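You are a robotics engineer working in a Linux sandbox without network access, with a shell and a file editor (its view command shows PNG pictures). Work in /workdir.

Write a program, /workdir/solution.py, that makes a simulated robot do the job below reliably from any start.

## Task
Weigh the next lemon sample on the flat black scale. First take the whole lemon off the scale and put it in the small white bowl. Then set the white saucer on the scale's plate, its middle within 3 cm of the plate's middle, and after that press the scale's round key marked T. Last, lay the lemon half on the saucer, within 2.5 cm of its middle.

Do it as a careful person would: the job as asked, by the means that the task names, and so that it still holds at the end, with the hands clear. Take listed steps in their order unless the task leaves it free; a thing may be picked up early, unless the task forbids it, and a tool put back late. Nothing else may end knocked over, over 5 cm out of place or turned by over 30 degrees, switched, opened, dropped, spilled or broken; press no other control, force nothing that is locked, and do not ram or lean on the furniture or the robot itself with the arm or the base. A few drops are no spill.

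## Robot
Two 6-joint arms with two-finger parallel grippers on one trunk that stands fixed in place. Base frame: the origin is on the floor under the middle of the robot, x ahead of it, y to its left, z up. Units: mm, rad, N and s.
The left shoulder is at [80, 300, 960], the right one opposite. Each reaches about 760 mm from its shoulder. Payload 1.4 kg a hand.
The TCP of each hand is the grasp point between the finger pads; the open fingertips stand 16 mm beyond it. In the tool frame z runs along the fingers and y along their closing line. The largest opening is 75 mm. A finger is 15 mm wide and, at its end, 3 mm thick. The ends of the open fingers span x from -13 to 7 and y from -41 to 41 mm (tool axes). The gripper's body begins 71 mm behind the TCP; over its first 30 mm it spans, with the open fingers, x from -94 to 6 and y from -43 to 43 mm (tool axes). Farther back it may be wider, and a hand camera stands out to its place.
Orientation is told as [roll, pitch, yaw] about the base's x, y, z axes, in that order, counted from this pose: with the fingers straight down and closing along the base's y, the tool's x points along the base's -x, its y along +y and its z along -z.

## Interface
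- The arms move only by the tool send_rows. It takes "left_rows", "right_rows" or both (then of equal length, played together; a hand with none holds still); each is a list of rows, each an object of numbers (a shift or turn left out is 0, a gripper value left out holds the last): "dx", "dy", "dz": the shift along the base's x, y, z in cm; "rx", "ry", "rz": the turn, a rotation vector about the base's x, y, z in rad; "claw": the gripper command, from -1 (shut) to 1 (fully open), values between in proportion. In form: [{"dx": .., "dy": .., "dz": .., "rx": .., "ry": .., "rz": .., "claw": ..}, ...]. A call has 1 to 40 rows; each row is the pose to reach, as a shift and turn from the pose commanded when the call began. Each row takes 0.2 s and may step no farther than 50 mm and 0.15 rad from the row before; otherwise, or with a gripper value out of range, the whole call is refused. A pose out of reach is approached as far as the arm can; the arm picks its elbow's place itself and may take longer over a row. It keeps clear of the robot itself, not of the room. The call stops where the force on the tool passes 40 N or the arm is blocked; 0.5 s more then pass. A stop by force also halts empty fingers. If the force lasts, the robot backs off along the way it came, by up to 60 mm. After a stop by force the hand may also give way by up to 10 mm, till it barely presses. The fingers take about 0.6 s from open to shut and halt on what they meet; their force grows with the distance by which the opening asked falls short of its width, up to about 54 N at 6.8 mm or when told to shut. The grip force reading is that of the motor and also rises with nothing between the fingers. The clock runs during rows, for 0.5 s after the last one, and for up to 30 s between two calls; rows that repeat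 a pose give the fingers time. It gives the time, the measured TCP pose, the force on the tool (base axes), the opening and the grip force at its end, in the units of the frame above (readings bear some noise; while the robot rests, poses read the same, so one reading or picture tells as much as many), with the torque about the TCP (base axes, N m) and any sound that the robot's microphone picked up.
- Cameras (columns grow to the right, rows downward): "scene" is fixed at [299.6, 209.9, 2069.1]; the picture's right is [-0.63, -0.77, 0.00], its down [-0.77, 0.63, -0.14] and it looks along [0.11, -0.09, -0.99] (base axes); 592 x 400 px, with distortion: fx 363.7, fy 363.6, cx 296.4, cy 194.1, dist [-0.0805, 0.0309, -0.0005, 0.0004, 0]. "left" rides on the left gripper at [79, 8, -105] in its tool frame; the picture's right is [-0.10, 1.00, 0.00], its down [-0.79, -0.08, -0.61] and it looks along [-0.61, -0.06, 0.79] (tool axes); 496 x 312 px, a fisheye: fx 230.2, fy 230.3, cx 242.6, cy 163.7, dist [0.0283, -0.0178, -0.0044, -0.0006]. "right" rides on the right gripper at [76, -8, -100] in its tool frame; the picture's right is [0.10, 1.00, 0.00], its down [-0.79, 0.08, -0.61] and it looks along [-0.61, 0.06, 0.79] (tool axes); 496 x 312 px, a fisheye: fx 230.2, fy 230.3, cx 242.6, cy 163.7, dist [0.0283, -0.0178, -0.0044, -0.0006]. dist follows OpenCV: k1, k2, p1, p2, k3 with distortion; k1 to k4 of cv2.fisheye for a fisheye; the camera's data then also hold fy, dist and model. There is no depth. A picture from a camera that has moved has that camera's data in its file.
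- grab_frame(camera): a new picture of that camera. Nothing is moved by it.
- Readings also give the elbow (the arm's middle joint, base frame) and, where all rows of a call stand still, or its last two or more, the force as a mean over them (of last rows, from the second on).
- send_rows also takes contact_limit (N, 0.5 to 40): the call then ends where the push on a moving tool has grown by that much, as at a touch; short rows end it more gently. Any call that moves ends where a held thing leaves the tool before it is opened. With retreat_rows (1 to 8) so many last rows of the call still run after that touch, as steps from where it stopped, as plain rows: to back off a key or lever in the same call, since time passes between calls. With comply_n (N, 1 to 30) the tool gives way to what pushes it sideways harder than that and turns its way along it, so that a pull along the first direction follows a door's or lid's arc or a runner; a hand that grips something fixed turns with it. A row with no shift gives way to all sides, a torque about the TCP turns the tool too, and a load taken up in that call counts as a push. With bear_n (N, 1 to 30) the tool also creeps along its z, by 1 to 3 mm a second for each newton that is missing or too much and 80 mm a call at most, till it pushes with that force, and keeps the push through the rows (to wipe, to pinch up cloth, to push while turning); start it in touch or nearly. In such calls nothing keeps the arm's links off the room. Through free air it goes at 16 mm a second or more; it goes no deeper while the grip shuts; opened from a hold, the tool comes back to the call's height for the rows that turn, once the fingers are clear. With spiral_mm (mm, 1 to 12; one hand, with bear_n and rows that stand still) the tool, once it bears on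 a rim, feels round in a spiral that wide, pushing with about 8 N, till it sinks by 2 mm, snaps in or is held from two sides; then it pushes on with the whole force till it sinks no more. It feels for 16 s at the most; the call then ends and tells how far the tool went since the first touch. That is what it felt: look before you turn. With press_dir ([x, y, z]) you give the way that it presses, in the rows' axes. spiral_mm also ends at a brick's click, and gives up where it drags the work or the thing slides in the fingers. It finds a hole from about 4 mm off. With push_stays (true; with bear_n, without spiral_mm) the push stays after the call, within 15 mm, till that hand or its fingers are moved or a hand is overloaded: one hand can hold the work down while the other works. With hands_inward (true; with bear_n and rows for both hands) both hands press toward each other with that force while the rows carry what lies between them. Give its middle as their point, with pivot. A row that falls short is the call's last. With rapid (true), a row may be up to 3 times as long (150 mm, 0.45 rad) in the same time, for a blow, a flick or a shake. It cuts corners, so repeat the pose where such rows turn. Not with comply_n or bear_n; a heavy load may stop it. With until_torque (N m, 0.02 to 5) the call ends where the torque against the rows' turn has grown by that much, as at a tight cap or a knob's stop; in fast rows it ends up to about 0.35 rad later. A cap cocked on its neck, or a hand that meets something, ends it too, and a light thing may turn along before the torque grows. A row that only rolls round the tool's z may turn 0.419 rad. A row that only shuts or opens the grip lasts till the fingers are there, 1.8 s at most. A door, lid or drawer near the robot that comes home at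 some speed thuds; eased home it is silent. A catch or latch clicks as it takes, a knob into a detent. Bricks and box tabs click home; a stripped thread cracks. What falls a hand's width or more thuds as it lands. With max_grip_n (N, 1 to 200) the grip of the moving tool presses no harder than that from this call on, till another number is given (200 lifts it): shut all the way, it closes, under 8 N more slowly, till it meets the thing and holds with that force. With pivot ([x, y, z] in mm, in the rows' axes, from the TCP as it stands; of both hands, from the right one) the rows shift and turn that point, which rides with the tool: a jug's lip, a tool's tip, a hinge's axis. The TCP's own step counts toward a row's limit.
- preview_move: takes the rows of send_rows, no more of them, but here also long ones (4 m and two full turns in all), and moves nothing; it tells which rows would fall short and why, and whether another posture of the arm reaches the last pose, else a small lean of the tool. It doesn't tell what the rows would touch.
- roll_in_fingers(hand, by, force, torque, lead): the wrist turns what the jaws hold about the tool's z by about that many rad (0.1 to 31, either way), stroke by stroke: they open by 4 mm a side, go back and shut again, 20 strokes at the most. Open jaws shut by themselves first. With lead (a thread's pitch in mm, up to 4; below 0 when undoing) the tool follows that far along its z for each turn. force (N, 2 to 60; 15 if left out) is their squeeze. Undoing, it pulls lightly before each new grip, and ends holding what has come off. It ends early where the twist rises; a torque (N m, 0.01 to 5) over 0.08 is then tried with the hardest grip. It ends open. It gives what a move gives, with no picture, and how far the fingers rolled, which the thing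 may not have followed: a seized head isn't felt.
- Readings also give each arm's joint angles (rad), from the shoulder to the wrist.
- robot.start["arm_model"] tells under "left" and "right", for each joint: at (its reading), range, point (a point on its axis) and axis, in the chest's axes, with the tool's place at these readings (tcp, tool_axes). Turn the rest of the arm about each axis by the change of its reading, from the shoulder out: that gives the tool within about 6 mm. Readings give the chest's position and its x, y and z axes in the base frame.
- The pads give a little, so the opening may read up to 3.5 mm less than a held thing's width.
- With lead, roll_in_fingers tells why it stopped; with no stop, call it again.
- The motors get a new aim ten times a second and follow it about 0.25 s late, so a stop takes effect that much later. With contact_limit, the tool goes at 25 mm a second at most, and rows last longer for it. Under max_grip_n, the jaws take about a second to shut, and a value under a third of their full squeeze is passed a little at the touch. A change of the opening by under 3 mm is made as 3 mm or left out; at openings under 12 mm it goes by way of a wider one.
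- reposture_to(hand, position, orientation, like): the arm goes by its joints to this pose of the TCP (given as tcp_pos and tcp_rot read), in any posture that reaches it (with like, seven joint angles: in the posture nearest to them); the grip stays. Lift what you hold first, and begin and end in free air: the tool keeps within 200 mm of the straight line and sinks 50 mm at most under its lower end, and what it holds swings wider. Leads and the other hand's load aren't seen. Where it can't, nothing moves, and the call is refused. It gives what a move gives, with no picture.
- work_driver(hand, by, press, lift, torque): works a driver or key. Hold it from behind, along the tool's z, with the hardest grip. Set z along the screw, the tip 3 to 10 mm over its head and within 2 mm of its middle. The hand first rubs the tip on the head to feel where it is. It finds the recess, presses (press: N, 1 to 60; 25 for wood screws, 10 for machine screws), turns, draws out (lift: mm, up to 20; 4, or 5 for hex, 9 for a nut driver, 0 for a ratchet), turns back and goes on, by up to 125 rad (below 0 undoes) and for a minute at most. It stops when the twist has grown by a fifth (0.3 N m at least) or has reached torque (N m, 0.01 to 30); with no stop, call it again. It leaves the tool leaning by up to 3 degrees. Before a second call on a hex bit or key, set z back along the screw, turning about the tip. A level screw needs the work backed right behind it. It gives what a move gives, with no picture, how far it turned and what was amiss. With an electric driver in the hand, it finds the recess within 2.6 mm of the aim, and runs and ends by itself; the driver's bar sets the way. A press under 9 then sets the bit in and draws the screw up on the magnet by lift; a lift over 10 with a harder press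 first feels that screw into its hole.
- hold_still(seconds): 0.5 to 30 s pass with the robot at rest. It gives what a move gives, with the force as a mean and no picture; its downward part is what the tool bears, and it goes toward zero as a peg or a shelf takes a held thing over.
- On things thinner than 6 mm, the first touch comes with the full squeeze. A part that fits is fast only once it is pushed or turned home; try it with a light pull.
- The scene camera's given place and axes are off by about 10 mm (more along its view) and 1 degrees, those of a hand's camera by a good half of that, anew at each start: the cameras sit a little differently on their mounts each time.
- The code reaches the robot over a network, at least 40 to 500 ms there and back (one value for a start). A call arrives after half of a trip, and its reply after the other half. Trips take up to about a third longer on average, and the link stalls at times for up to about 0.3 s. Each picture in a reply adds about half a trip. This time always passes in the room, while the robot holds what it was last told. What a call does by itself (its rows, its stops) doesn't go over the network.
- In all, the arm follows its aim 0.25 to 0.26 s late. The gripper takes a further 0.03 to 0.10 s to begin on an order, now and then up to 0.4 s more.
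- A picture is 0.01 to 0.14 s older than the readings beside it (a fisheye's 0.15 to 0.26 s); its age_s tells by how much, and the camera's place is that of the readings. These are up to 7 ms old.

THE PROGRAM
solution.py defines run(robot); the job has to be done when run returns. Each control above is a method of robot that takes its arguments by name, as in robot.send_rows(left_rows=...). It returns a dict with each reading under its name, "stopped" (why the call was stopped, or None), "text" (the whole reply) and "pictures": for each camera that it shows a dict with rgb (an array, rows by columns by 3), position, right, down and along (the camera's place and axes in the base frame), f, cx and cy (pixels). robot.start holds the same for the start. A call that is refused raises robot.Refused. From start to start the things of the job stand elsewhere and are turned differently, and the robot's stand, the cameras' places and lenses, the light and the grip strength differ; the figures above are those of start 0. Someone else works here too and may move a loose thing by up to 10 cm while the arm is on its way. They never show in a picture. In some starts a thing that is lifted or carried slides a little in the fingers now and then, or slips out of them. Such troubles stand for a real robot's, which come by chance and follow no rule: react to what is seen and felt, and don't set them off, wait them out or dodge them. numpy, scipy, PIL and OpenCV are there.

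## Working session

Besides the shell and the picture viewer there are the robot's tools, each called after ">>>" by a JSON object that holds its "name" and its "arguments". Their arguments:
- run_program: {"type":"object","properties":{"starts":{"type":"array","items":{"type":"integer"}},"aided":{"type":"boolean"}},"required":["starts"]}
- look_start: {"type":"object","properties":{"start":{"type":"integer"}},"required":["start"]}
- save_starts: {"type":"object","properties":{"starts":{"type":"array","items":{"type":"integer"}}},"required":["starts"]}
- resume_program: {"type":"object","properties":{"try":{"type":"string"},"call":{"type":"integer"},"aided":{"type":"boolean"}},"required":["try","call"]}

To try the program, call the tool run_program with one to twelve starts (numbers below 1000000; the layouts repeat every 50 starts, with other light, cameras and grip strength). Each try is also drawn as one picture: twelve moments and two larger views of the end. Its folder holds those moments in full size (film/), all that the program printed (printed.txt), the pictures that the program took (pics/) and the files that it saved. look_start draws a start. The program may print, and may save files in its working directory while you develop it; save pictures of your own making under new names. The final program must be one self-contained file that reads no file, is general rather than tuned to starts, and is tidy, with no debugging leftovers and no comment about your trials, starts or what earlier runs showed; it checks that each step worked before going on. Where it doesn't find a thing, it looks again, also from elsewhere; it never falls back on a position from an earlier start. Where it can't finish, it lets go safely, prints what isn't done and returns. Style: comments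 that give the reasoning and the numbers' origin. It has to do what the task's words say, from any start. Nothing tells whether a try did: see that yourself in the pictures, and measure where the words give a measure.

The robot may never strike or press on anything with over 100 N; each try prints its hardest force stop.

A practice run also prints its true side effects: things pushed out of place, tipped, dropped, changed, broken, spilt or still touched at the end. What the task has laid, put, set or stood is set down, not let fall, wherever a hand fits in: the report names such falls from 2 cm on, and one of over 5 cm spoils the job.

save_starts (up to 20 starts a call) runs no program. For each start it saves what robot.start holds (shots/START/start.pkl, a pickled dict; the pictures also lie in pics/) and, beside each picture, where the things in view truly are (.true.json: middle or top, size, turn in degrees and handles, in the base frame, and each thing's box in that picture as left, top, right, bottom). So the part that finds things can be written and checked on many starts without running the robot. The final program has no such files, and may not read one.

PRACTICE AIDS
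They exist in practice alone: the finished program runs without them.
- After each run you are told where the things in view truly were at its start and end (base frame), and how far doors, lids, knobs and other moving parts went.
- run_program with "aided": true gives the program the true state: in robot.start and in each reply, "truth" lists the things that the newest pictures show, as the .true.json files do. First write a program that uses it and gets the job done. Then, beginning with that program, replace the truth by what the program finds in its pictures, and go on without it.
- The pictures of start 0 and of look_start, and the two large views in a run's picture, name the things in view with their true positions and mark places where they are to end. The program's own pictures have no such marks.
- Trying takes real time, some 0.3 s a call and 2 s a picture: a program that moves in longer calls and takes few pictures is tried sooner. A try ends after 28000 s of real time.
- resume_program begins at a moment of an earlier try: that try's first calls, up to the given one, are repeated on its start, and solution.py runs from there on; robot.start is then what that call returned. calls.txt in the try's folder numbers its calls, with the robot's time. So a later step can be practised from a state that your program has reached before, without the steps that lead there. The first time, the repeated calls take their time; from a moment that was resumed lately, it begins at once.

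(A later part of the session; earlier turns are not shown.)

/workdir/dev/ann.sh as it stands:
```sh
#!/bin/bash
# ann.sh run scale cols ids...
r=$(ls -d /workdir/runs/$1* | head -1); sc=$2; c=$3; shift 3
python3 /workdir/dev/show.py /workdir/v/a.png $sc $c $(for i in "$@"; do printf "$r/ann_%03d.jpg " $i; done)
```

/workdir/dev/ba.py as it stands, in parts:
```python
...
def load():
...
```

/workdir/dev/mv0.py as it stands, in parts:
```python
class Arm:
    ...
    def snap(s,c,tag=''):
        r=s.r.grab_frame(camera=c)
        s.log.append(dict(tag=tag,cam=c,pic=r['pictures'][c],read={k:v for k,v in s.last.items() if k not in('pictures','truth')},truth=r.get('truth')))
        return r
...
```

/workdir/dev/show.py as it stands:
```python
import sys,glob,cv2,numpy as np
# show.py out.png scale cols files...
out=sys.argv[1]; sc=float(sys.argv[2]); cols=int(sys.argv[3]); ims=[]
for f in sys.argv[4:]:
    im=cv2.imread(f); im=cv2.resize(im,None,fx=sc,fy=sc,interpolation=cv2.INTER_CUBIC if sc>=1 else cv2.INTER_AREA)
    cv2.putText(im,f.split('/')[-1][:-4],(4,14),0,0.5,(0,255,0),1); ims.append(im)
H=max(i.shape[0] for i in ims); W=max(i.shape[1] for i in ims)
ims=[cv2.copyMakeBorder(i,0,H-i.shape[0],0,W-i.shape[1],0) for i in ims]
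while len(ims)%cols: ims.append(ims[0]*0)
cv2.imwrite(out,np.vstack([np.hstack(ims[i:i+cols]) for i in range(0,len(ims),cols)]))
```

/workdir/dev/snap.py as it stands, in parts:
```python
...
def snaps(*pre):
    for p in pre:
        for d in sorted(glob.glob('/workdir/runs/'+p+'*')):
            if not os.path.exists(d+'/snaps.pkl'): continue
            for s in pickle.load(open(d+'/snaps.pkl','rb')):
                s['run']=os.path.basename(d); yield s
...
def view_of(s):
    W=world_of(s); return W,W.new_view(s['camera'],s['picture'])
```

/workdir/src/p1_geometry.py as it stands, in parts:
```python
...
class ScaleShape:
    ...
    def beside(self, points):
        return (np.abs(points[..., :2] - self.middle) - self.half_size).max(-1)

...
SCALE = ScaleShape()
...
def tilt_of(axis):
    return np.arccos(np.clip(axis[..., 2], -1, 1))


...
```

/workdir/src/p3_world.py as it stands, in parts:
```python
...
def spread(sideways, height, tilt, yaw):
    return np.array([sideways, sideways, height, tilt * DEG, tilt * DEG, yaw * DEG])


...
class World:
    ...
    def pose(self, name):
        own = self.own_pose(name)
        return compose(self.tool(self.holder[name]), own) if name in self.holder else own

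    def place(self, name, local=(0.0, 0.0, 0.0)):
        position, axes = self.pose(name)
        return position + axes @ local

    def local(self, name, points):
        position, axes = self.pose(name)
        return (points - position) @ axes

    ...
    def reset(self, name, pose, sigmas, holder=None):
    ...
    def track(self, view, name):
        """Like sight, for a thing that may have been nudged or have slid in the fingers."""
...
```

```bash
cd /workdir && awk '/FAULT half/{p=1} p' runs/020_start2/trace.txt | cut -c1-230 | head -110
```

```text
[306.6]   !! FAULT half cut 21 of 38 at [ 511.6 -125.4  990.1]
[309.0]   !! None ['heard: click']
[316.0] SETBACK the right arm was stopped: stopped in row 1 (right hand): the held thing left the tool
[316.0] RECOVER  
[322.3]   travel right [ 260. -300. 1040.] err [-0.   1.1  1.1]
[322.3] SURVEY  
[322.3]   view 47 scene saucer:s(100,100)[ 0.7 -0.2 -0. ] bowl:s(88,100)[-0.1  1.7  2.2] lemon:s(100,100)[-0.3  3.5 -4.8] half:s(100,100)[4.8 3.8 8.5] scale:s(100,100)[ 1.7 -0.5  0. ]
[322.3] PICK RIGHT HALF c0.5 [ 489.  -143.9  957.1] tilt51 side-35 roll35 spare147
[328.2]   travel right [ 422.5 -122.3 1013.7] err [-0.5 -1.8  0.6]
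[328.2]   search right half False 
[328.2]   view 48 right saucer:s(100,100)[ 0.7 -0.1 -0. ] bowl:s(52,79)[-0.1  1.5  2.3] lemon:h(39,41) scale:s(100,96)[ 1.7 -0.4  0.1] half:U(100,38)[4.7 3.8 8.5]
[328.2]   view 49 scene half:s(100,100)[4.5 3.8 8.5]
[336.9]   glide right [ 455.4 -133.1  985.4] err [0.6 0.6 0.5] [-0.1 -0.1 -0.2] F [0.0, -0.4, 1.8]
[336.9]   search right half False 
[336.9]   view 50 right saucer:s(95,100)[ 0.7 -0.1 -0.1] bowl:s(48,67)[-0.1  1.5  2.2] lemon:h(27,67) scale:s(100,96)[ 1.7 -0.4  0.1] half:U(100,16)[4.5 3.8 8.5]
[336.9] SETBACK the half cannot be taken as planned
[336.9]   view 51 scene half:s(89,100)[4.5 3.6 8.5]
[336.9] RECOVER  
[350.0]   fingers right 75.0 -> 74.9 force 0.0
[353.1]   glide right [ 418.9 -120.5 1016.4] err [ 0.3  0.3 -2.3] [0.1 0.1 0.2] F [0.8, -0.7, -1.4]
[357.3]   travel right [ 260. -300. 1040.] err [ 0.5 -1.4  0.9]
[357.3] SURVEY  
[357.3]   view 52 scene saucer:s(100,100)[ 0.7 -0.2 -0.1] bowl:s(91,100)[-0.1  1.7  2.3] lemon:s(100,100)[-0.2  3.5 -5.7] half:s(100,100)[4.7 3.8 8.5] scale:s(100,100)[ 1.7 -0.4  0.1]
[357.3] PICK RIGHT HALF c0.6 [ 492.5 -153.   956.7] tilt54 side42 roll-41 spare139
[365.2]   travel right [ 461.1 -218.7 1009.6] err [0.4 0.1 0.1]
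[365.2]   search right half False 
[365.2]   view 53 right saucer:s(93,100)[ 0.6 -0.1 -0.1] bowl:h(30,71) lemon:U(52,31)[-0.2  3.5 -5.7] scale:h half:U(100,25)[4.7 3.8 8.5]
[365.2]   view 54 scene half:s(100,100)[4.7 3.8 8.5]
[375.4]   glide right [ 476.8 -185.8  983.1] err [-1.   0.6  1.2] [0.1 0.  0.1] F [-0.5, -1.6, 1.7]
[375.4]   search right half False 
[375.4]   view 55 right saucer:s(82,100)[ 0.6 -0.1 -0.1] bowl:h lemon:h(39,5) scale:h half:U(100,12)[4.7 3.8 8.5]
[375.4] SETBACK the half cannot be taken as planned
[375.4]   view 56 scene half:s(62,100)[4.8 3.7 8.5]
[375.4] RECOVER  
[388.0]   fingers right 75.0 -> 74.9 force 0.0
[391.2]   glide right [ 457.7 -221.4 1012.5] err [ 0.9  0.3 -3.1] [-0.4  0.5  0. ] F [-0.4, 0.4, -2.5]
[397.4]   travel right [ 260. -300. 1040.] err [-0.5  1.8  1.2]
[397.4] SURVEY  
[397.4]   view 57 scene saucer:s(100,100)[ 0.7 -0.1 -0.1] bowl:s(93,100)[-0.2  1.9  2.3] lemon:s(100,98)[-0.2  3.6 -6.5] half:s(100,100)[4.7 3.9 8.5] scale:s(100,100)[ 1.6 -0.4  0.1]
[397.4] PICK LEFT HALF c0.4 [ 493.1 -139.5  957.1] tilt51 side-22 roll14 spare30
[406.7]   travel left [ 467.1  -74.6 1013.7] err [-1.5  0.7 -0.1]
[406.7]   search left half False 
[406.7]   view 58 left saucer:s(82,100)[ 0.8 -0.5 -0.1] bowl:s(52,66)[-0.3  1.4  2.3] lemon:s(39,100)[-0.7  3.1 -1.1] scale:s(100,100)[ 1.4 -0.9  0.1] half:U(100,34)[4.6 3.5 8.5]
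[406.7]   view 59 scene half:s(100,100)[4.7 3.5 8.5]
[414.1]   glide left [ 480.  -107.4  985.4] err [0.3 0.6 0.3] [0.1 0.2 0.1] F [-5.2, 4.6, -1.8]
[414.1]   search left half False 
[414.1]   view 60 left saucer:s(62,100)[ 0.9 -0.4 -0. ] bowl:h(39,68) lemon:s(38,100)[-0.6  3.1 -0.7] scale:s(100,100)[ 1.4 -1.1  0. ] half:U(100,30)[4.7 3.4 8.5]
[414.1] SETBACK the half cannot be taken as planned
[414.1]   view 61 scene half:s(100,100)[4.7 3.5 8.5]
[414.1] RECOVER  
[424.0]   fingers left 75.0 -> 74.9 force 0.1
[427.1]   glide left [ 465.3  -71.7 1017.5] err [ 1.3 -1.4 -3.9] [ 0.1  0.1 -0. ] F [4.9, -3.5, 1.4]
[433.4]   travel left [ 260.  300. 1040.] err [-0.4  0.5 -0.4]
[433.4] SURVEY  
[433.4]   view 62 scene saucer:s(100,100)[ 0.7 -0.5 -0.1] bowl:s(93,100)[-0.3  1.4  2.3] lemon:s(100,98)[-0.6  3.1 -0.8] half:s(100,100)[4.6 3.5 8.5] scale:s(100,100)[ 1.6 -0.8  0. ]
[433.4] PICK RIGHT HALF c1.9 [ 495.2 -154.   956.7] tilt54 side53 roll-76 spare69
[444.5]   travel right [ 491.3 -226.7 1009.6] err [ 0.5 -2.9 -0.3]
[444.5]   search right half False 
[444.5]   view 63 right saucer:s(79,91)[ 0.6 -0.5 -0.1] bowl:h(27,47) lemon:h(52,28) scale:s(41,100)[ 1.6 -0.7  0. ] half:U(100,23)[4.6 3.5 8.5]
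[444.5]   view 64 scene half:s(100,100)[4.7 3.5 8.5]
[464.1]   glide right [ 493.2 -190.3  983.2] err [0.8 0.4 0.2] [ 0.8 -0.5 -0. ] F [-0.6, -1.2, 1.8]
[464.1]   search right half False 
[464.1]   view 65 right saucer:s(45,84)[ 0.6 -0.5 -0.1] bowl:h(23,38) lemon:h(23,8) scale:h half:U(100,21)[4.7 3.5 8.5]
[464.1] SETBACK the half cannot be taken as planned
[464.1]   view 66 scene half:s(59,100)[4.6 3.4 8.5]
[464.1] RECOVER  
[485.9]   fingers right 75.0 -> 74.9 force 0.0
[488.8]   glide right [ 490.4 -230.  1011.1] err [ 0.  -0.   0.9] [-0.5  0.4  0. ] F [-5.7, 1.9, -2.2]
[496.4]   travel right [ 260. -300. 1040.] err [ 0.1  2.3 -1.7]
[496.4] SURVEY  
[496.4]   view 67 scene saucer:s(100,100)[ 0.6 -0.5 -0.1] bowl:s(93,100)[-0.3  1.5  2.3] lemon:s(100,98)[-0.6  3.2 -0.9] half:s(100,100)[4.7 3.5 8.5] scale:s(100,100)[ 1.5 -0.7  0. ]
[496.4] PICK RIGHT HALF c1.9 [ 490.2 -141.9  957.1] tilt51 side-48 roll65 spare90
[505.4]   travel right [ 437.1  -96.4 1013.7] err [ 1.1 -2.6  1.4]
[505.4]   search right half False 
[505.4]   view 68 right saucer:s(100,100)[ 0.7 -0.4 -0.1] bowl:s(39,91)[-0.5  1.3  2.2] lemon:s(39,100)[-0.4  3.5 -1.1] scale:s(100,100)[ 1.5 -0.8  0.1] half:U(100,27)[4.7 3.5 8.5]
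[505.4]   view 69 scene half:s(100,100)[4.5 3.6 8.5]
[515.6]   glide right [ 463.5 -119.   985.4] err [-0.   0.1 -2.1] [-0.6 -0.1 -0.1] F [1.6, 1.6, 1.3]
[515.6]   search right half False 
[515.6]   view 70 right saucer:s(100,98)[ 0.7 -0.4 -0.1] bowl:s(30,94)[-0.5  1.3  2.1] lemon:h(21,100) scale:s(100,100)[ 1.5 -0.9  0.1] half:U(100,18)[4.5 3.6 8.5]
[515.6] SETBACK the half cannot be taken as planned
[515.6]   view 71 scene half:s(100,100)[4.5 3.5 8.5]
[515.6] RECOVER  
[530.2]   fingers right 75.0 -> 74.9 force 0.0
[533.4]   glide right [ 434.   -92.8 1014.1] err [-0.3  0.2  1.8] [ 0.8  0.  -0.1] F [-2.2, -4.8, -2.0]
[538.8]   travel right [ 260. -300. 1040.] err [ 0.  -0.4  0.2]
[538.8] SURVEY  
[538.8]   view 72 scene saucer:s(100,100)[ 0.7 -0.4 -0.1] bowl:s(93,100)[-0.3  1.5  2.1] lemon:s(100,98)[-0.5  3.3 -1.2] half:s(100,100)[4.7 3.6 8.5] scale:s(100,100)[ 1.5 -0.7  0.1]
[538.8] PICK RIGHT HALF c2.3 [ 488.2 -147.   956.7] tilt54 side-16 roll13 spare192
[546.4]   travel right [ 415.6 -152.6 1009.6] err [-0.2 -2.1 -2.3]
[546.4]   search right half False 
[546.4]   view 73 right saucer:s(86,100)[ 0.6 -0.4 -0.2] bowl:s(52,69)[-0.3  1.5  2.2] lemon:h(39,27) scale:s(100,96)[ 1.5 -0.6  0.1] half:U(100,55)[4.7 3.6 8.5]
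[546.4]   view 74 scene half:s(100,100)[4.5 3.6 8.5]
[556.6]   glide right [ 451.8 -149.8  983.2] err [-1.1  0.6  0.5] [-0.3 -0.2  0.3] F [-3.2, -0.7, 0.0]
[556.6]   search right half False 
[556.6]   view 75 right saucer:s(71,98)[ 0.6 -0.4 -0.2] bowl:M(54,53)[-0.3  1.5  2.2] lemon:h(41,39) scale:s(100,89)[ 1.5 -0.6  0.1] half:U(100,12)[4.5 3.6 8.5]
[556.6] SETBACK the half cannot be taken as planned
[556.6]   view 76 scene half:s(89,100)[4.6 3.4 8.5]
[556.6] RECOVER  
[570.8]   fingers right 75.0 -> 74.9 force 0.0
[573.9]   glide right [ 410.8 -152.2 1013.4] err [1.5 0.8 0.2] [ 0.5 -0.3  0.1] F [3.5, 1.1, 0.0]
[577.9]   travel right [ 260. -300. 1040.] err [-0.8 -0.3  0.1]
[577.9] SURVEY  
[577.9]   view 77 scene saucer:s(100,100)[ 0.6 -0.4 -0.2] bowl:s(93,100)[-0.3  1.6  2.2] lemon:s(100,98)[-0.5  3.3 -1.2] half:s(100,100)[4.7 3.6 8.5] scale:s(100,100)[ 1.5 -0.6  0.1]
[577.9] PICK RIGHT HALF c2.5 [ 490.2 -151.5  956.7] tilt54 side23 roll-18 spare183
[586.0]   travel right [ 436.  -200.1 1009.6] err [-0.4 -0.2 -1.3]
[586.0]   search right half True [ 503.1 -143.8  931.1]
[586.0] SETBACK the half is not as it was
[586.0]   view 78 right saucer:s(84,100)[ 0.6 -0.3 -0.2] bowl:s(52,66)[-0.2  1.6  2.2] lemon:h(50,14) scale:s(61,94)[ 1.4 -0.5  0.1] half:s(100,73)[ 12.1   6.2 -16.9]
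[586.0] RECOVER  
[595.8]   travel right [ 260. -300. 1040.] err [1.5 1.7 0.4]
```

```bash
cd /workdir && dev/ann.sh runs/020_start2 1.3 2 48 50 58 60 73 78 && awk '/FAULT half/{p=1} p' runs/020_start2/trace.txt | cut -c1-230 | sed -n 110,135p; python3 - <<'E'
import pickle
s=pickle.load(open('/workdir/runs/020_start2/snaps.pkl','rb'))
for x in s:
    if x['i'] in (48,78): print(x['truth'].get('lemon half'))
E
```

```text
{'name': 'lemon half', 'centre': [491.0, -150.0, 948.0], 'size': [58.0, 58.0, 38.0], 'yaw': 36.0, 'tilt': 20, 'foot_top_z': [918.0, 977.0]}
{'name': 'lemon half', 'centre': [491.0, -150.0, 948.0], 'size': [58.0, 58.0, 38.0], 'yaw': 36.0, 'tilt': 20, 'foot_top_z': [918.0, 977.0]}ls: cannot access '/workdir/runs/runs/020_start2*': No such file or directory
[ WARN:0@0.011] global loadsave.cpp:275 findDecoder imread_('/ann_048.jpg'): can't open/read file: check file path/integrity
Traceback (most recent call last):
  File "/workdir/dev/show.py", line 5, in <module>
    im=cv2.imread(f); im=cv2.resize(im,None,fx=sc,fy=sc,interpolation=cv2.INTER_CUBIC if sc>=1 else cv2.INTER_AREA)
                         ~~~~~~~~~~^^^^^^^^^^^^^^^^^^^^^^^^^^^^^^^^^^^^^^^^^^^^^^^^^^^^^^^^^^^^^^^^^^^^^^^^^^^^^^^^
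cv2.error: OpenCV(4.12.0) /io/opencv/modules/imgproc/src/resize.cpp:4208: error: (-215:Assertion failed) !ssize.empty() in function 'resize'
```

View /workdir/v/a.png

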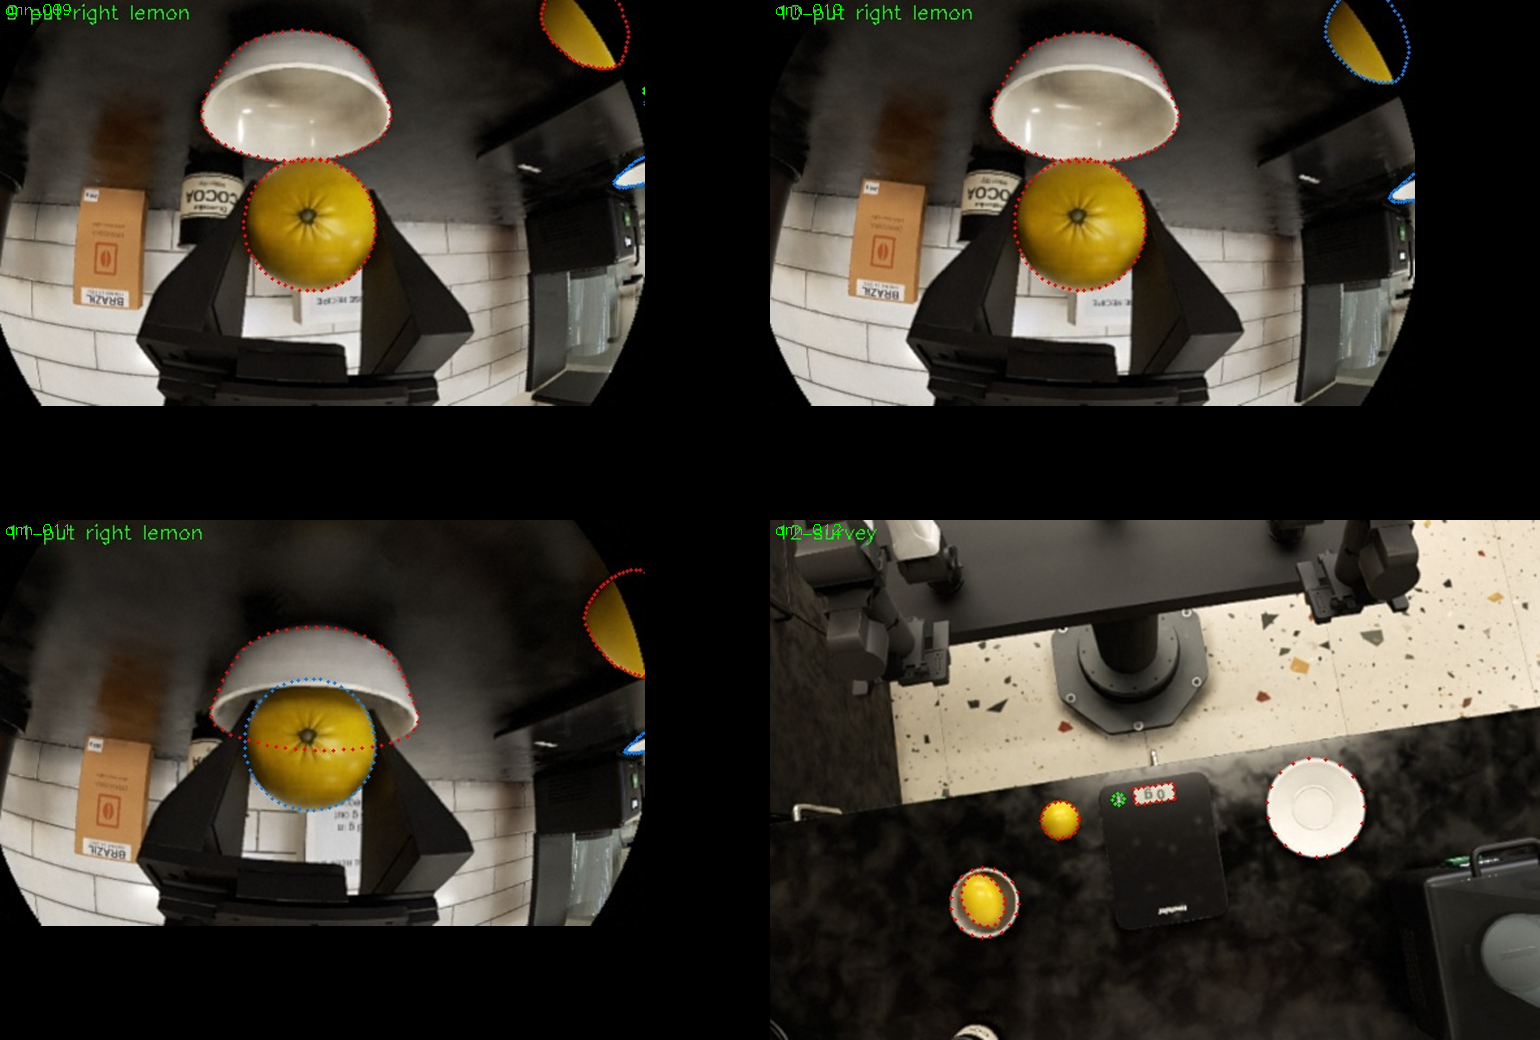

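```bash
cd /workdir && cat dev/ann.sh; dev/ann.sh 020_start2 1.3 2 48 50 58 60 73 78; awk '/FAULT half/{p=1} p' runs/020_start2/trace.txt | cut -c1-230 | sed -n 110,135p
```

```text
#!/bin/bash
# ann.sh run scale cols ids...
r=$(ls -d /workdir/runs/$1* | head -1); sc=$2; c=$3; shift 3
python3 /workdir/dev/show.py /workdir/v/a.png $sc $c $(for i in "$@"; do printf "$r/ann_%03d.jpg " $i; done)
[595.8]   travel right [ 260. -300. 1040.] err [1.5 1.7 0.4]
[595.8] SURVEY  
[595.8]   view 79 scene saucer:s(100,100)[ 0.7 -0.3 -0.2] bowl:s(93,100)[-0.3  1.7  2.3] lemon:s(100,98)[-0.5  3.4 -1.2] half:s(100,88)[ 12.9   6.1 -17.3] scale:s(100,100)[ 1.4 -0.5  0.1]
[595.8] PICK RIGHT HALF c0.9 [ 497.1 -146.7  944.9] tilt21 side3 roll14 spare58
[602.0]   travel right [ 468.4 -161.2 1028.9] err [ 0.2 -1.   0.2]
[602.0]   view 80 right saucer:s(79,100)[ 0.7 -0.1 -0.2] bowl:s(55,97)[-0.3  1.6  2.2] lemon:h(50,43) scale:s(100,100)[ 1.5 -0.3  0.1] half:s(100,100)[ 11.2   5.5 -17.9]
[605.4]   glide right [ 481.  -154.7  986.2] err [-0.8 -0.7 -1.2] [0.2 0.  0.4] F [-0.4, -0.5, 1.3]
[605.4]   view 81 right saucer:s(68,97)[ 0.8 -0.  -0.2] bowl:s(43,96)[-0.3  1.5  2.2] lemon:U(54,53)[-0.5  3.3 -1.2] scale:s(77,100)[ 1.5 -0.2  0.1] half:s(100,95)[ 10.9   5.5 -18.5]
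[608.2]   glide right [ 489.4 -150.5  960.4] err [-0.   0.6  2.5] [ 0.1 -0.4 -0.1] F [0.7, -0.5, 2.1]
[608.2]   view 82 right saucer:s(45,96)[ 0.8  0.  -0.2] bowl:s(38,90)[-0.4  1.4  2.2] lemon:U(57,38)[-0.5  3.3 -1.2] scale:s(70,100)[ 1.6 -0.2  0.1] half:s(100,93)[ 11.    5.5 -19. ]
[610.7]   glide right [ 495.3 -147.6  943.1] err [-0.   0.1  0.9] [-0.1 -0.2 -0.1] F [0.1, -1.8, 3.2]
[610.7]   view 83 right saucer:h(23,85) bowl:s(36,85)[-0.4  1.4  2.2] lemon:h(45,24) scale:s(66,100)[ 1.6 -0.2  0.1] half:s(100,88)[ 11.2   5.7 -19.1]
[614.3]   fingers right 0 -> 52.9 force 16.5
[616.6]   glide right [ 495.6 -148.3  971.1] err [-1.4 -0.4 -4.8] [-0.3  1.   0. ] F [-5.4, -2.2, -2.4]
[616.6]   view 84 right saucer:s(61,97)[ 0.8  0.1 -0.2] bowl:s(62,83)[-0.4  1.3  2.1] lemon:U(55,39)[-0.5  3.3 -1.2] scale:s(96,100)[ 1.6 -0.1  0.1] half:s(68,87)[ 12.9   5.4 -20.3]
[616.6]      in hand half [-2.5  0.2 17. ] axis [-43.4   5.3  90. ] tilt 134.6
[616.6] PUT RIGHT HALF 
[616.6]   plan put c2.0 [620.  -53.9 977.3] tilt42 side-4 roll50 spare15 
[622.7]   travel right [ 620.   -53.9 1005.3] err [-1.5  0.3  1.5]
[622.7]   view 85 right bowl:h(32,72) lemon:h scale:h(29,100) half:s(70,79)[ 23.4   2.5 -14.9] saucer:s(80,100)[ 1.9 -0.1 -0.2]
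[622.7]      in hand half [-2.1  0.3 18.2] axis [-44.1   4.9  89.6] tilt 113.3
[622.7]   plan put c1.5 [620.4 -54.8 978.4] tilt43 side-3 roll50 spare17 
[624.8]   glide right [ 620.4  -54.8 1006.4] err [ 0.9 -0.8 -7. ] [-0.2  0.5 -0.4] F [3.0, 1.0, -0.9]
[624.8]   view 86 right bowl:h(30,65) lemon:h scale:h(27,100) half:s(70,82)[ 24.7   2.  -14.8] saucer:s(80,100)[ 2.4 -0.4 -0.2]
[624.8]      in hand half [-2.4  0.2 18.6] axis [-44.8   4.3  89.3] tilt 112.3
[624.8]   plan put c1.5 [620.4 -54.9 978.7] tilt43 side-3 roll50 spare17 
```

View /workdir/v/a.png

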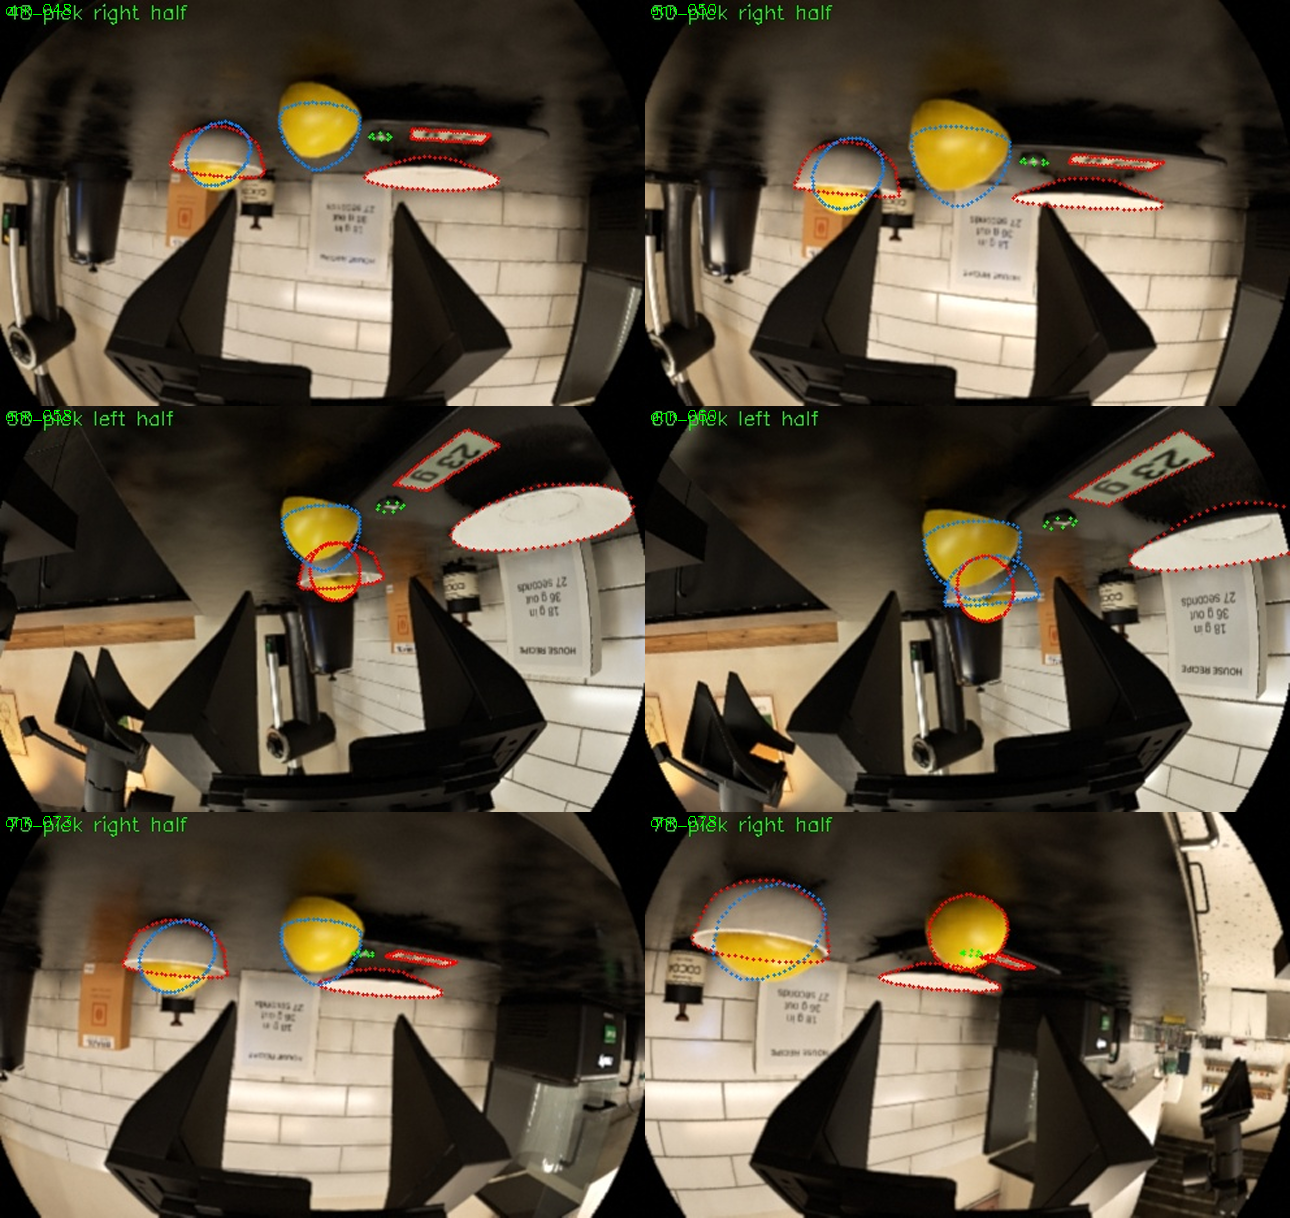

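```bash
cd /workdir && cat dev/snap.py dev/t_snap.py; grep -E "FAULT|SETBACK" runs/020_*/trace.txt | cut -c1-140
```

```text
exec(open('/workdir/dev/lib.py').read())
def snaps(*pre):
    for p in pre:
        for d in sorted(glob.glob('/workdir/runs/'+p+'*')):
            if not os.path.exists(d+'/snaps.pkl'): continue
            for s in pickle.load(open(d+'/snaps.pkl','rb')):
                s['run']=os.path.basename(d); yield s
def world_of(s):
    W=World.__new__(World); W.__dict__.update(pickle.loads(s['world']))
    W.__dict__.setdefault('reach',dict.fromkeys(HANDS,UPPER_ARM+FOREARM))
    if s['run']<'014' and 'half' in W.anchor:
        p,A=W.own_pose('half'); W.anchor['half']=(p+18.5*A[:,2],A); W.state[W.slot['half']]=0
    return W
def view_of(s):
    W=world_of(s); return W,W.new_view(s['camera'],s['picture'])
exec(open('/workdir/dev/snap.py').read())
import collections
_fo=fit_outline
def fit_outline(*a):
    global FIT; FIT=_fo(*a); return FIT
C=collections.Counter()
for s in snaps(*sys.argv[1:]):
    if s['camera']=='scene': continue
    for n in s['res']:
        W,v=view_of(s)
        if n not in W.anchor: continue
        FIT=None; p0=W.place(n); pose=within(W.camera(v.camera),W.pose(n))
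        f=W.filled(v,W.mask_for(v,n,pose),n,pose) if unit(pose[0])[2]>.4 else 0
        r=W.track(v,n); C[n,r]+=1
        if r=='missing' or r!=s['res'][n] or np.linalg.norm(W.place(n)-p0)>3: print(s['run'],s['i'],s['tag'],n,s['res'][n],'->',r,'(%.0f,%.0f)'%(100*FIT.seen,100*FIT.support) if FIT else '','fill %.2f'%f,W.place(n)-p0)
print(sorted(C.items()))
runs/020_start1/trace.txt:[ 74.6]   !! FAULT lemon cut 27 of 34 at [ 673.8 -252.5 1015.7]
runs/020_start1/trace.txt:[ 81.5] SETBACK the right arm was stopped: stopped in row 1 (right hand): the held thing left the tool
runs/020_start1/trace.txt:[118.2]   !! FAULT saucer cut 16 of 20 at [557.2 -69.1 990. ]
runs/020_start1/trace.txt:[123.0] SETBACK the right arm was stopped: stopped in row 1 (right hand): the held thing left the tool
runs/020_start1/trace.txt:[183.4]   !! FAULT half cut 12 of 30 at [ 545.5 -223.3  981.1]
runs/020_start1/trace.txt:[191.2] SETBACK the right arm was stopped: stopped in row 1 (right hand): the held thing left the tool
runs/020_start1/trace.txt:[224.4] SETBACK the right arm was stopped: stopped in row 15 (right hand): the held thing left the tool; the comma
runs/020_start1/trace.txt:[238.4] SETBACK the half is not as it was
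runs/020_start1/trace.txt:[257.6] SETBACK the half is not as it was
runs/020_start13/trace.txt:[ 72.2]   !! FAULT lemon cut 23 of 30 at [ 543.8 -370.6 1012.9]
runs/020_start13/trace.txt:[ 79.7] SETBACK the right arm was stopped: stopped in row 1 (right hand): the held thing left the tool
runs/020_start13/trace.txt:[110.9]   !! FAULT saucer cut 9 of 25 at [426.5 189.1 966.6]
runs/020_start13/trace.txt:[115.2] SETBACK the left arm was stopped: stopped in row 1 (left hand): the held thing left the tool
runs/020_start13/trace.txt:[214.2]   !! FAULT half cut 11 of 14 at [ 545.2  -53.5 1003.1]
runs/020_start13/trace.txt:[222.4] SETBACK the right arm was stopped: stopped in row 1 (right hand): the held thing left the tool
runs/020_start2/trace.txt:[ 60.0]   !! FAULT lemon cut 14 of 28 at [ 591.2 -167.6 1016.8]
runs/020_start2/trace.txt:[ 68.3] SETBACK the right arm was stopped: stopped in row 1 (right hand): the held thing left the tool
runs/020_start2/trace.txt:[159.6]   !! FAULT saucer cut 8 of 32 at [405.5 233.  969.6]
runs/020_start2/trace.txt:[164.4] SETBACK the left arm was stopped: stopped in row 1 (left hand): the held thing left the tool
runs/020_start2/trace.txt:[186.9] SETBACK the saucer is not as it was
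runs/020_start2/trace.txt:[306.6]   !! FAULT half cut 21 of 38 at [ 511.6 -125.4  990.1]
runs/020_start2/trace.txt:[316.0] SETBACK the right arm was stopped: stopped in row 1 (right hand): the held thing left the tool
runs/020_start2/trace.txt:[336.9] SETBACK the half cannot be taken as planned
runs/020_start2/trace.txt:[375.4] SETBACK the half cannot be taken as planned
runs/020_start2/trace.txt:[414.1] SETBACK the half cannot be taken as planned
runs/020_start2/trace.txt:[464.1] SETBACK the half cannot be taken as planned
runs/020_start2/trace.txt:[515.6] SETBACK the half cannot be taken as planned
runs/020_start2/trace.txt:[556.6] SETBACK the half cannot be taken as planned
runs/020_start2/trace.txt:[586.0] SETBACK the half is not as it was
runs/020_start5/trace.txt:[ 78.6]   !! FAULT lemon cut 7 of 24 at [ 626.8  -59.9 1008.2]
runs/020_start5/trace.txt:[ 85.7] SETBACK the right arm was stopped: stopped in row 1 (right hand): the held thing left the tool
runs/020_start5/trace.txt:[188.7]   !! FAULT saucer cut 15 of 24 at [514.7  59.6 976.6]
runs/020_start5/trace.txt:[193.8] SETBACK the left arm was stopped: stopped in row 1 (left hand): the held thing left the tool
runs/020_start5/trace.txt:[320.1]   !! FAULT half cut 16 of 25 at [596.7 -37.  993.8]
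runs/020_start5/trace.txt:[328.4] SETBACK the right arm was stopped: stopped in row 1 (right hand): the held thing left the tool
runs/020_start9/trace.txt:[ 72.0]   !! FAULT lemon cut 12 of 32 at [ 542.1  424.1 1010.1]
runs/020_start9/trace.txt:[ 79.7] SETBACK the left arm was stopped: stopped in row 1 (left hand): the held thing left the tool
runs/020_start9/trace.txt:[175.3]   !! FAULT saucer cut 11 of 40 at [167.9 498.  967.2]
runs/020_start9/trace.txt:[180.2] SETBACK the left arm was stopped: stopped in row 1 (left hand): the held thing left the tool
runs/020_start9/trace.txt:[296.1]   !! FAULT half cut 5 of 23 at [533.6 294.  967.1]
runs/020_start9/trace.txt:[304.7] SETBACK the left arm was stopped: stopped in row 1 (left hand): the held thing left the tool
```

```bash
cd /workdir && awk '/FAULT half/{p=1} p' runs/020_start1/trace.txt | cut -c1-250 | head -90; cat > dev/t_lean.py <<'E'
exec(open('/workdir/dev/snap.py').read())
_fo=fit_outline
def fit_outline(*a):
    global FIT; FIT=_fo(*a); return FIT
for s in snaps('020_start2'):
    if s['camera']=='scene' or not 48<=s['i']<=75: continue
    for tilt in (5.4,10,14):
        W,v=view_of(s); p=W.place('half')
        W.reset('half',(p,np.eye(3)),spread(3,12,tilt,1))
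        r=W.track(v,'half')
        print(s['i'],tilt,r,'(%.0f,%.0f)'%(100*FIT.seen,100*FIT.support),W.place('half')-s['truth']['lemon half']['centre'],np.degrees(tilt_of(W.pose('half')[1][:,2])).round(), 'beside',SCALE.beside(W.local('scale',p)).round())
E
python3 dev/t_lean.py
```

```text
[183.4]   !! FAULT half cut 12 of 30 at [ 545.5 -223.3  981.1]
[191.2] SETBACK the right arm was stopped: stopped in row 1 (right hand): the held thing left the tool
[191.2] RECOVER  
[197.5]   travel right [ 260. -300. 1040.] err [-1.3  2.7 -0.3]
[197.5] SURVEY  
[197.5]   view 26 scene saucer:s(100,100)[-16.7   3.7  -0.4] bowl:s(98,100)[-17.9   6.4   0.3] lemon:s(100,96)[-15.    4.4  -5.8] half:s(100,100)[-16.9   6.1  -0.5] scale:s(100,100)[-15.8   3.3   0.2]
[197.5] PICK RIGHT HALF c0.4 [ 548.9 -215.1  940.1] tilt42 side-26 roll38 spare89
[203.4]   travel right [ 495.8 -186.8 1007. ] err [ 0.2 -3.7 -3.8]
[203.4]   view 27 right saucer:s(89,100)[-16.8   3.9  -0.5] bowl:s(64,75)[-18.    6.3  -0. ] lemon:h(36,75) scale:s(66,100)[-16.    3.4   0.1] half:s(100,100)[-17.4   6.6  -0.3]
[206.6]   glide right [ 521.8 -200.5  973.7] err [-1.3  0.1 -1.6] [ 0.1  0.6 -0.2] F [-2.9, 0.0, -0.5]
[206.6]   view 28 right saucer:s(75,98)[-16.7   3.8  -0.5] bowl:h(55,48) lemon:s(34,89)[-15.2   4.6  -5.8] scale:h(34,74) half:s(100,100)[-17.7   5.3  -0.4]
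[209.4]   glide right [ 537.4 -210.3  953.6] err [1.4 0.1 3. ] [ 0.1 -0.7 -0.1] F [0.2, 0.0, 2.0]
[209.4]   view 29 right saucer:s(62,100)[-16.7   3.8  -0.4] bowl:h(48,30) lemon:s(36,95)[-15.4   4.7  -5.4] scale:h half:s(100,100)[-17.7   4.8  -0.4]
[211.9]   glide right [ 548.1 -216.4  940.2] err [ 0.  -0.1 -0.4] [ 0.1  0.  -0.2] F [-4.8, -0.5, 0.6]
[211.9]   view 30 right saucer:s(54,63)[-16.8   3.8  -0.4] bowl:h(43,25) lemon:h(29,94) scale:h half:s(100,100)[-17.2   4.5  -0.5]
[215.3]   fingers right 0 -> 50.7 force 18.7
[219.4]   glide right [ 549.5 -216.4  968.4] err [ 0.6  0.3 -1.5] [0.  0.2 0.1] F [3.2, 2.3, -0.8]
[219.4]   view 31 right saucer:s(57,100)[-16.8   3.8  -0.4] bowl:h lemon:h scale:h half:s(79,75)[-13.8   2.3  -1.6]
[219.4]      in hand half [-4.8 -0.2  7.5] axis [-64.6   1.1 -76.3] tilt 2.1
[219.4] PUT RIGHT HALF 
[219.4]   plan put c2.7 [619.3 -43.6 967.7] tilt48 side15 roll-10 spare17 
[224.4]   !! stopped in row 15 (right hand): the held thing left the tool; the commanded pose is now the measured one ['stopped in row 15 (right hand): the held thing left the tool; the commanded pose is now the measured one']
[224.4] SETBACK the right arm was stopped: stopped in row 15 (right hand): the held thing left the tool; the commanded pose is now the measured one
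[224.4] RECOVER  
[231.4]   travel right [ 260. -300. 1040.] err [0.7 1.5 2.4]
[231.4] SURVEY  
[231.4]   search scene half True [ 621.4 -210.2  938.6]
[231.4]   view 32 scene saucer:s(88,100)[-16.7   3.7  -0.4] bowl:s(100,100)[-18.6   6.1   0.1] lemon:s(100,98)[-15.    5.3  -5.3] half:s(100,84)[-22.7  -5.2  -0.4] scale:s(100,100)[-16.    3.3   0.2]
[231.4] PICK RIGHT HALF c5.7 [ 617.5 -205.5  952.1] tilt30 side-1 roll-53 spare17
[238.4]   travel right [ 573.  -212.7 1030. ] err [-0.5 -2.5 -0. ]
[238.4]   search right half True [ 636.8 -194.4  938.4]
[238.4] SETBACK the half is not as it was
[238.4]   view 33 right saucer:s(55,100)[-16.4   3.9  -0.3] bowl:s(84,98)[-18.    5.6  -0.2] lemon:s(70,67)[-14.5   5.8  -4.7] scale:h(29,56) half:s(100,75)[-7.2 10.6 -0.6]
[238.4] RECOVER  
[245.1]   travel right [ 260. -300. 1040.] err [1.4 0.7 0.6]
[245.1] SURVEY  
[245.1]   search scene half True [ 622.  -210.2  938.6]
[245.1]   view 34 scene saucer:s(100,100)[-16.5   3.9  -0.3] bowl:s(98,100)[-17.7   6.   -0.2] lemon:s(100,98)[-14.5   5.4  -4.8] half:s(100,86)[-22.   -5.2  -0.4] scale:s(100,100)[-15.7   3.4   0.2]
[245.1] PICK RIGHT HALF c7.1 [ 619.  -209.9  951.5] tilt39 side30 roll-69 spare18
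[257.6]   travel right [ 585.7 -255.8 1021.4] err [-2.7 -0.4 -0.5]
[257.6]   search right half True [ 633.4 -201.3  938.6]
[257.6] SETBACK the half is not as it was
[257.6]   view 35 right saucer:s(100,100)[-16.8   3.4  -0.3] bowl:s(71,100)[-17.4   4.9  -0.8] lemon:s(57,69)[-14.8   5.   -4.7] scale:h half:s(100,70)[-10.6   3.7  -0.4]
[257.6] RECOVER  
[273.8]   travel right [ 260. -300. 1040.] err [2.  0.6 1.9]
[273.8] SURVEY  
[273.8]   view 36 scene saucer:s(100,100)[-16.7   3.3  -0.3] bowl:s(95,100)[-17.6   5.1  -0.7] lemon:s(100,96)[-14.9   4.6  -4.6] half:s(100,66)[-11.5   4.7  -0.5] scale:s(100,100)[-16.1   2.9   0.2]
[273.8] PICK RIGHT HALF c3.1 [ 620.9 -205.   949.4] tilt54 side12 roll26 spare93
[279.3]   travel right [ 551.4 -226.8 1002.3] err [ 0.2 -1.7  0.7]
[279.3]   view 37 right saucer:s(100,100)[-16.7   3.4  -0.3] bowl:s(57,81)[-17.4   5.4  -0.8] lemon:h(23,100) scale:s(39,100)[-15.9   2.8   0.2] half:s(100,73)[-11.8   4.1  -0.5]
[282.6]   glide right [ 585.7 -216.4  975.7] err [ 1.  -0.3  2.1] [ 0.4 -0.7 -0.4] F [-4.2, -1.3, -0.4]
[282.6]   view 38 right saucer:s(86,98)[-16.7   3.4  -0.3] bowl:U(54,27)[-17.4   5.4  -0.7] lemon:h scale:h half:s(100,66)[-11.7   4.6  -0.5]
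[285.4]   glide right [ 606.8 -209.6  959.8] err [-1.6  0.  -1.5] [-0.3  0.3  0. ] F [-5.6, -0.9, -0.6]
[285.4]   view 39 right saucer:s(82,70)[-16.7   3.4  -0.3] bowl:h(39,23) lemon:h scale:h half:s(100,66)[-11.    4.9  -0.6]
[287.9]   glide right [ 621.4 -204.8  949.2] err [1.1 0.6 1.6] [ 0.  -0.3  0.1] F [-5.8, -0.3, -0.8]
[287.9]   search right half False 
[287.9]   view 40 right saucer:U(71,18)[-16.7   3.4  -0.3] bowl:h(36,45) lemon:h scale:h half:U(100,61)[-11.    4.9  -0.6]
[287.9]   view 41 scene half:h
[305.9]   fingers right 0 -> 51.1 force 18.6
[310.8]   glide right [ 623.8 -204.2  979.3] err [-0.   0.   0.5] [0.1 0.1 0.1] F [-0.4, 0.1, -2.6]
[310.8]   view 42 right saucer:s(70,100)[-16.7   3.5  -0.3] bowl:s(54,63)[-17.3   5.4  -0.8] lemon:h scale:h half:s(73,93)[-2.6  5.6 -2.2]
[310.8]      in hand half [ 6.4  2.8 21.9] axis [25.1  7.  96.5] tilt 135.0
[310.8] PUT RIGHT HALF 
[310.8]   plan put c0.1 [611.3 -44.8 978.9] tilt54 side-18 roll48 spare51 
[315.3]   travel right [ 611.3  -44.8 1006.9] err [-0.4  0.5  6.2]
[315.3]   view 43 right bowl:U(70,59)[-17.2   5.3  -0.8] lemon:s(43,83)[-14.5   4.7  -4.5] scale:h half:s(70,95)[-3.3  2.3 -4.3] saucer:s(73,100)[-16.1   4.2  -0.3]
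[315.3]      in hand half [ 6.9  2.3 22.3] axis [24.1  6.9 96.8] tilt 134.5
[315.3]   plan put c0.0 [612.  -43.9 979.8] tilt54 side-18 roll48 spare48 
[317.5]   glide right [ 612.   -43.9 1007.8] err [ 0.6 -0.5 -0.6] [-0.2  0.1 -0.1] F [-6.8, -3.3, -3.0]
[317.5]   view 44 right bowl:s(71,62)[-17.5   5.2  -0.7] lemon:s(39,82)[-14.3   4.8  -4.5] scale:h half:s(70,95)[-3.   1.9 -4.1] saucer:s(80,100)[-15.6   4.1  -0.3]
[317.5]      in hand half [ 6.8  2.2 22.5] axis [23.7  6.9 96.9] tilt 135.2
[317.5]   plan put c0.0 [612.3 -43.8 979.9] tilt54 side-18 roll48 spare48 
[319.9]   glide right [612.3 -43.8 989.9] err [-0.3  0.2 -3.5] [-0.4  0.6  0.2] F [0.4, -0.1, 0.2]
[319.9]   view 45 right bowl:U(66,57)[-17.5   5.2  -0.7] lemon:s(38,81)[-14.3   4.9  -4.5] scale:h(34,68) half:s(73,85)[-3.   2.  -4.2] saucer:s(82,93)[-15.4   4.4  -0.3]
[319.9]      in hand half [ 6.8  2.1 22.5] axis [23.3  6.8 97. ] tilt 135.7
[319.9]   plan put c0.0 [612.4 -43.4 980. ] tilt54 side-18 roll48 spare48 
[319.9] LET_GO RIGHT HALF 
[324.4]   fingers right 68 -> 68.1 force 0.1
[327.8]   glide right [ 581.7  -44.1 1028.3] err [ 1.3  1.6 -3.5] [ 0.3 -0.1  0.1] F [0.5, -0.1, -2.0]
[334.0]   travel right [ 260. -300. 1040.] err [-3.2  1.5  4.2]
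[334.0] SURVEY  
[334.0]   search scene half False 
[334.0]   view 46 scene saucer:s(100,100)[-16.5   3.5  -0.3] bowl:s(98,100)[-17.4   5.3  -0.7] lemon:s(100,95)[-14.6   4.6  -4.5] half:M(100,29)[-0.3  1.7 -0.2] scale:s(100,100)[-15.9   2.9   0.2]
[334.0]   search left half False 
[334.0]   view 47 left half:U(39,64)[-0.3  1.7 -0.2]
[334.0]   view 48 right half:h
[339.4]   travel left [ 284.2  132.3 1080. ] err [-1.2  0.6 -2.1]
[339.4]   view 49 left half:s(89,70)[-0.5 -0.3 -2.9]
48 5.4 seen (100,80) [2.1 2.8 1.3] 9.0 beside 12.0
48 10 seen (100,100) [0.8 2.3 1.3] 17.0 beside 12.0
48 14 seen (100,100) [0.7 2.1 1.3] 19.0 beside 12.0
50 5.4 unclear (100,66) [4.5 3.8 8.5] 0.0 beside 11.0
50 10 seen (100,100) [0.9 1.7 0.7] 18.0 beside 12.0
50 14 seen (100,100) [0.9 1.6 0.6] 19.0 beside 12.0
53 5.4 seen (100,62) [4.  1.2 1.2] 1.0 beside 12.0
53 10 seen (100,96) [ 2.5 -1.1  1.3] 17.0 beside 13.0
53 14 seen (100,96) [ 2.4 -1.   1.3] 18.0 beside 13.0
55 5.4 seen (100,64) [3.6 2.1 1.3] 2.0 beside 12.0
55 10 seen (100,86) [2.4 0.2 1. ] 15.0 beside 13.0
55 14 seen (100,89) [2.2 0.  1. ] 18.0 beside 13.0
58 5.4 seen (100,100) [2.1 2.3 1.6] 14.0 beside 11.0
58 10 seen (100,100) [1.6 3.1 1.5] 19.0 beside 12.0
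58 14 seen (100,100) [1.5 3.2 1.4] 19.0 beside 12.0
60 5.4 seen (100,93) [2.6 1.9 1.3] 14.0 beside 11.0
60 10 seen (100,100) [1.8 2.7 0.9] 19.0 beside 12.0
60 14 seen (100,100) [1.7 2.7 0.8] 19.0 beside 12.0
63 5.4 unclear (100,71) [4.6 3.5 8.5] 0.0 beside 11.0
63 10 seen (100,75) [3.5 0.7 0.5] 12.0 beside 12.0
63 14 seen (100,79) [3.2 0.4 0.6] 16.0 beside 12.0
65 5.4 unclear (100,66) [4.7 3.5 8.5] 0.0 beside 11.0
65 10 seen (100,84) [3.  1.1 1.1] 15.0 beside 12.0
65 14 seen (100,89) [2.7 0.8 1. ] 18.0 beside 12.0
68 5.4 seen (100,86) [2.  2.1 2.2] 9.0 beside 11.0
68 10 seen (100,100) [0.6 2.1 2. ] 17.0 beside 12.0
68 14 seen (100,100) [0.4 2.1 1.9] 18.0 beside 12.0
70 5.4 seen (100,68) [3.  2.3 1.8] 5.0 beside 11.0
70 10 seen (100,100) [1.1 1.9 0.9] 19.0 beside 12.0
70 14 seen (100,100) [1.  1.9 0.8] 19.0 beside 12.0
73 5.4 seen (100,70) [2.3 2.9 1. ] 5.0 beside 11.0
73 10 seen (100,100) [1.  1.9 0.8] 18.0 beside 12.0
73 14 seen (100,100) [1.1 1.8 0.7] 20.0 beside 12.0
75 5.4 seen (100,64) [3.  2.2 1.4] 3.0 beside 11.0
75 10 seen (100,91) [1.8 1.3 0.8] 17.0 beside 12.0
75 14 seen (100,100) [1.6 0.9 0.6] 20.0 beside 12.0
```

```bash
cd /workdir && dev/ann.sh 020_start1/ 1.3 2 33 35 37 39 42 45;  python3 - <<'E'
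import pickle,glob
for d in sorted(glob.glob('/workdir/runs/0*')):
    try: s=pickle.load(open(d+'/snaps.pkl','rb'))
    except Exception: continue
    last=None
    for x in s:
        t=x['truth'].get('lemon half')
        if t and t.get('tilt',0)>30 and (x['tag'].startswith(('survey','pick'))):
            k=(tuple(t['centre']),t['tilt'],t['yaw'])
            if k!=last: print(d[-12:],x['i'],x['tag'],k)
            last=k
E
```

```text
/013_start19 40 survey  ((554.0, -8.0, 969.0), 91, 136.0)
/013_start19 41 survey  ((456.0, -128.0, 939.0), 135, 13.0)
s/020_start1 32 survey  ((644.0, -205.0, 939.0), 135, -70.0)
s/020_start1 42 pick right half ((640.0, -201.0, 965.0), 140, -67.0)
s/020_start1 46 survey  ((627.0, -39.0, 963.0), 135, -81.0)[ WARN:0@0.006] global loadsave.cpp:275 findDecoder imread_('/workdir/runs/020_start1/ann_000.jpg/ann_033.jpg'): can't open/read file: check file path/integrity
Traceback (most recent call last):
  File "/workdir/dev/show.py", line 5, in <module>
    im=cv2.imread(f); im=cv2.resize(im,None,fx=sc,fy=sc,interpolation=cv2.INTER_CUBIC if sc>=1 else cv2.INTER_AREA)
                         ~~~~~~~~~~^^^^^^^^^^^^^^^^^^^^^^^^^^^^^^^^^^^^^^^^^^^^^^^^^^^^^^^^^^^^^^^^^^^^^^^^^^^^^^^^
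cv2.error: OpenCV(4.12.0) /io/opencv/modules/imgproc/src/resize.cpp:4208: error: (-215:Assertion failed) !ssize.empty() in function 'resize'
```

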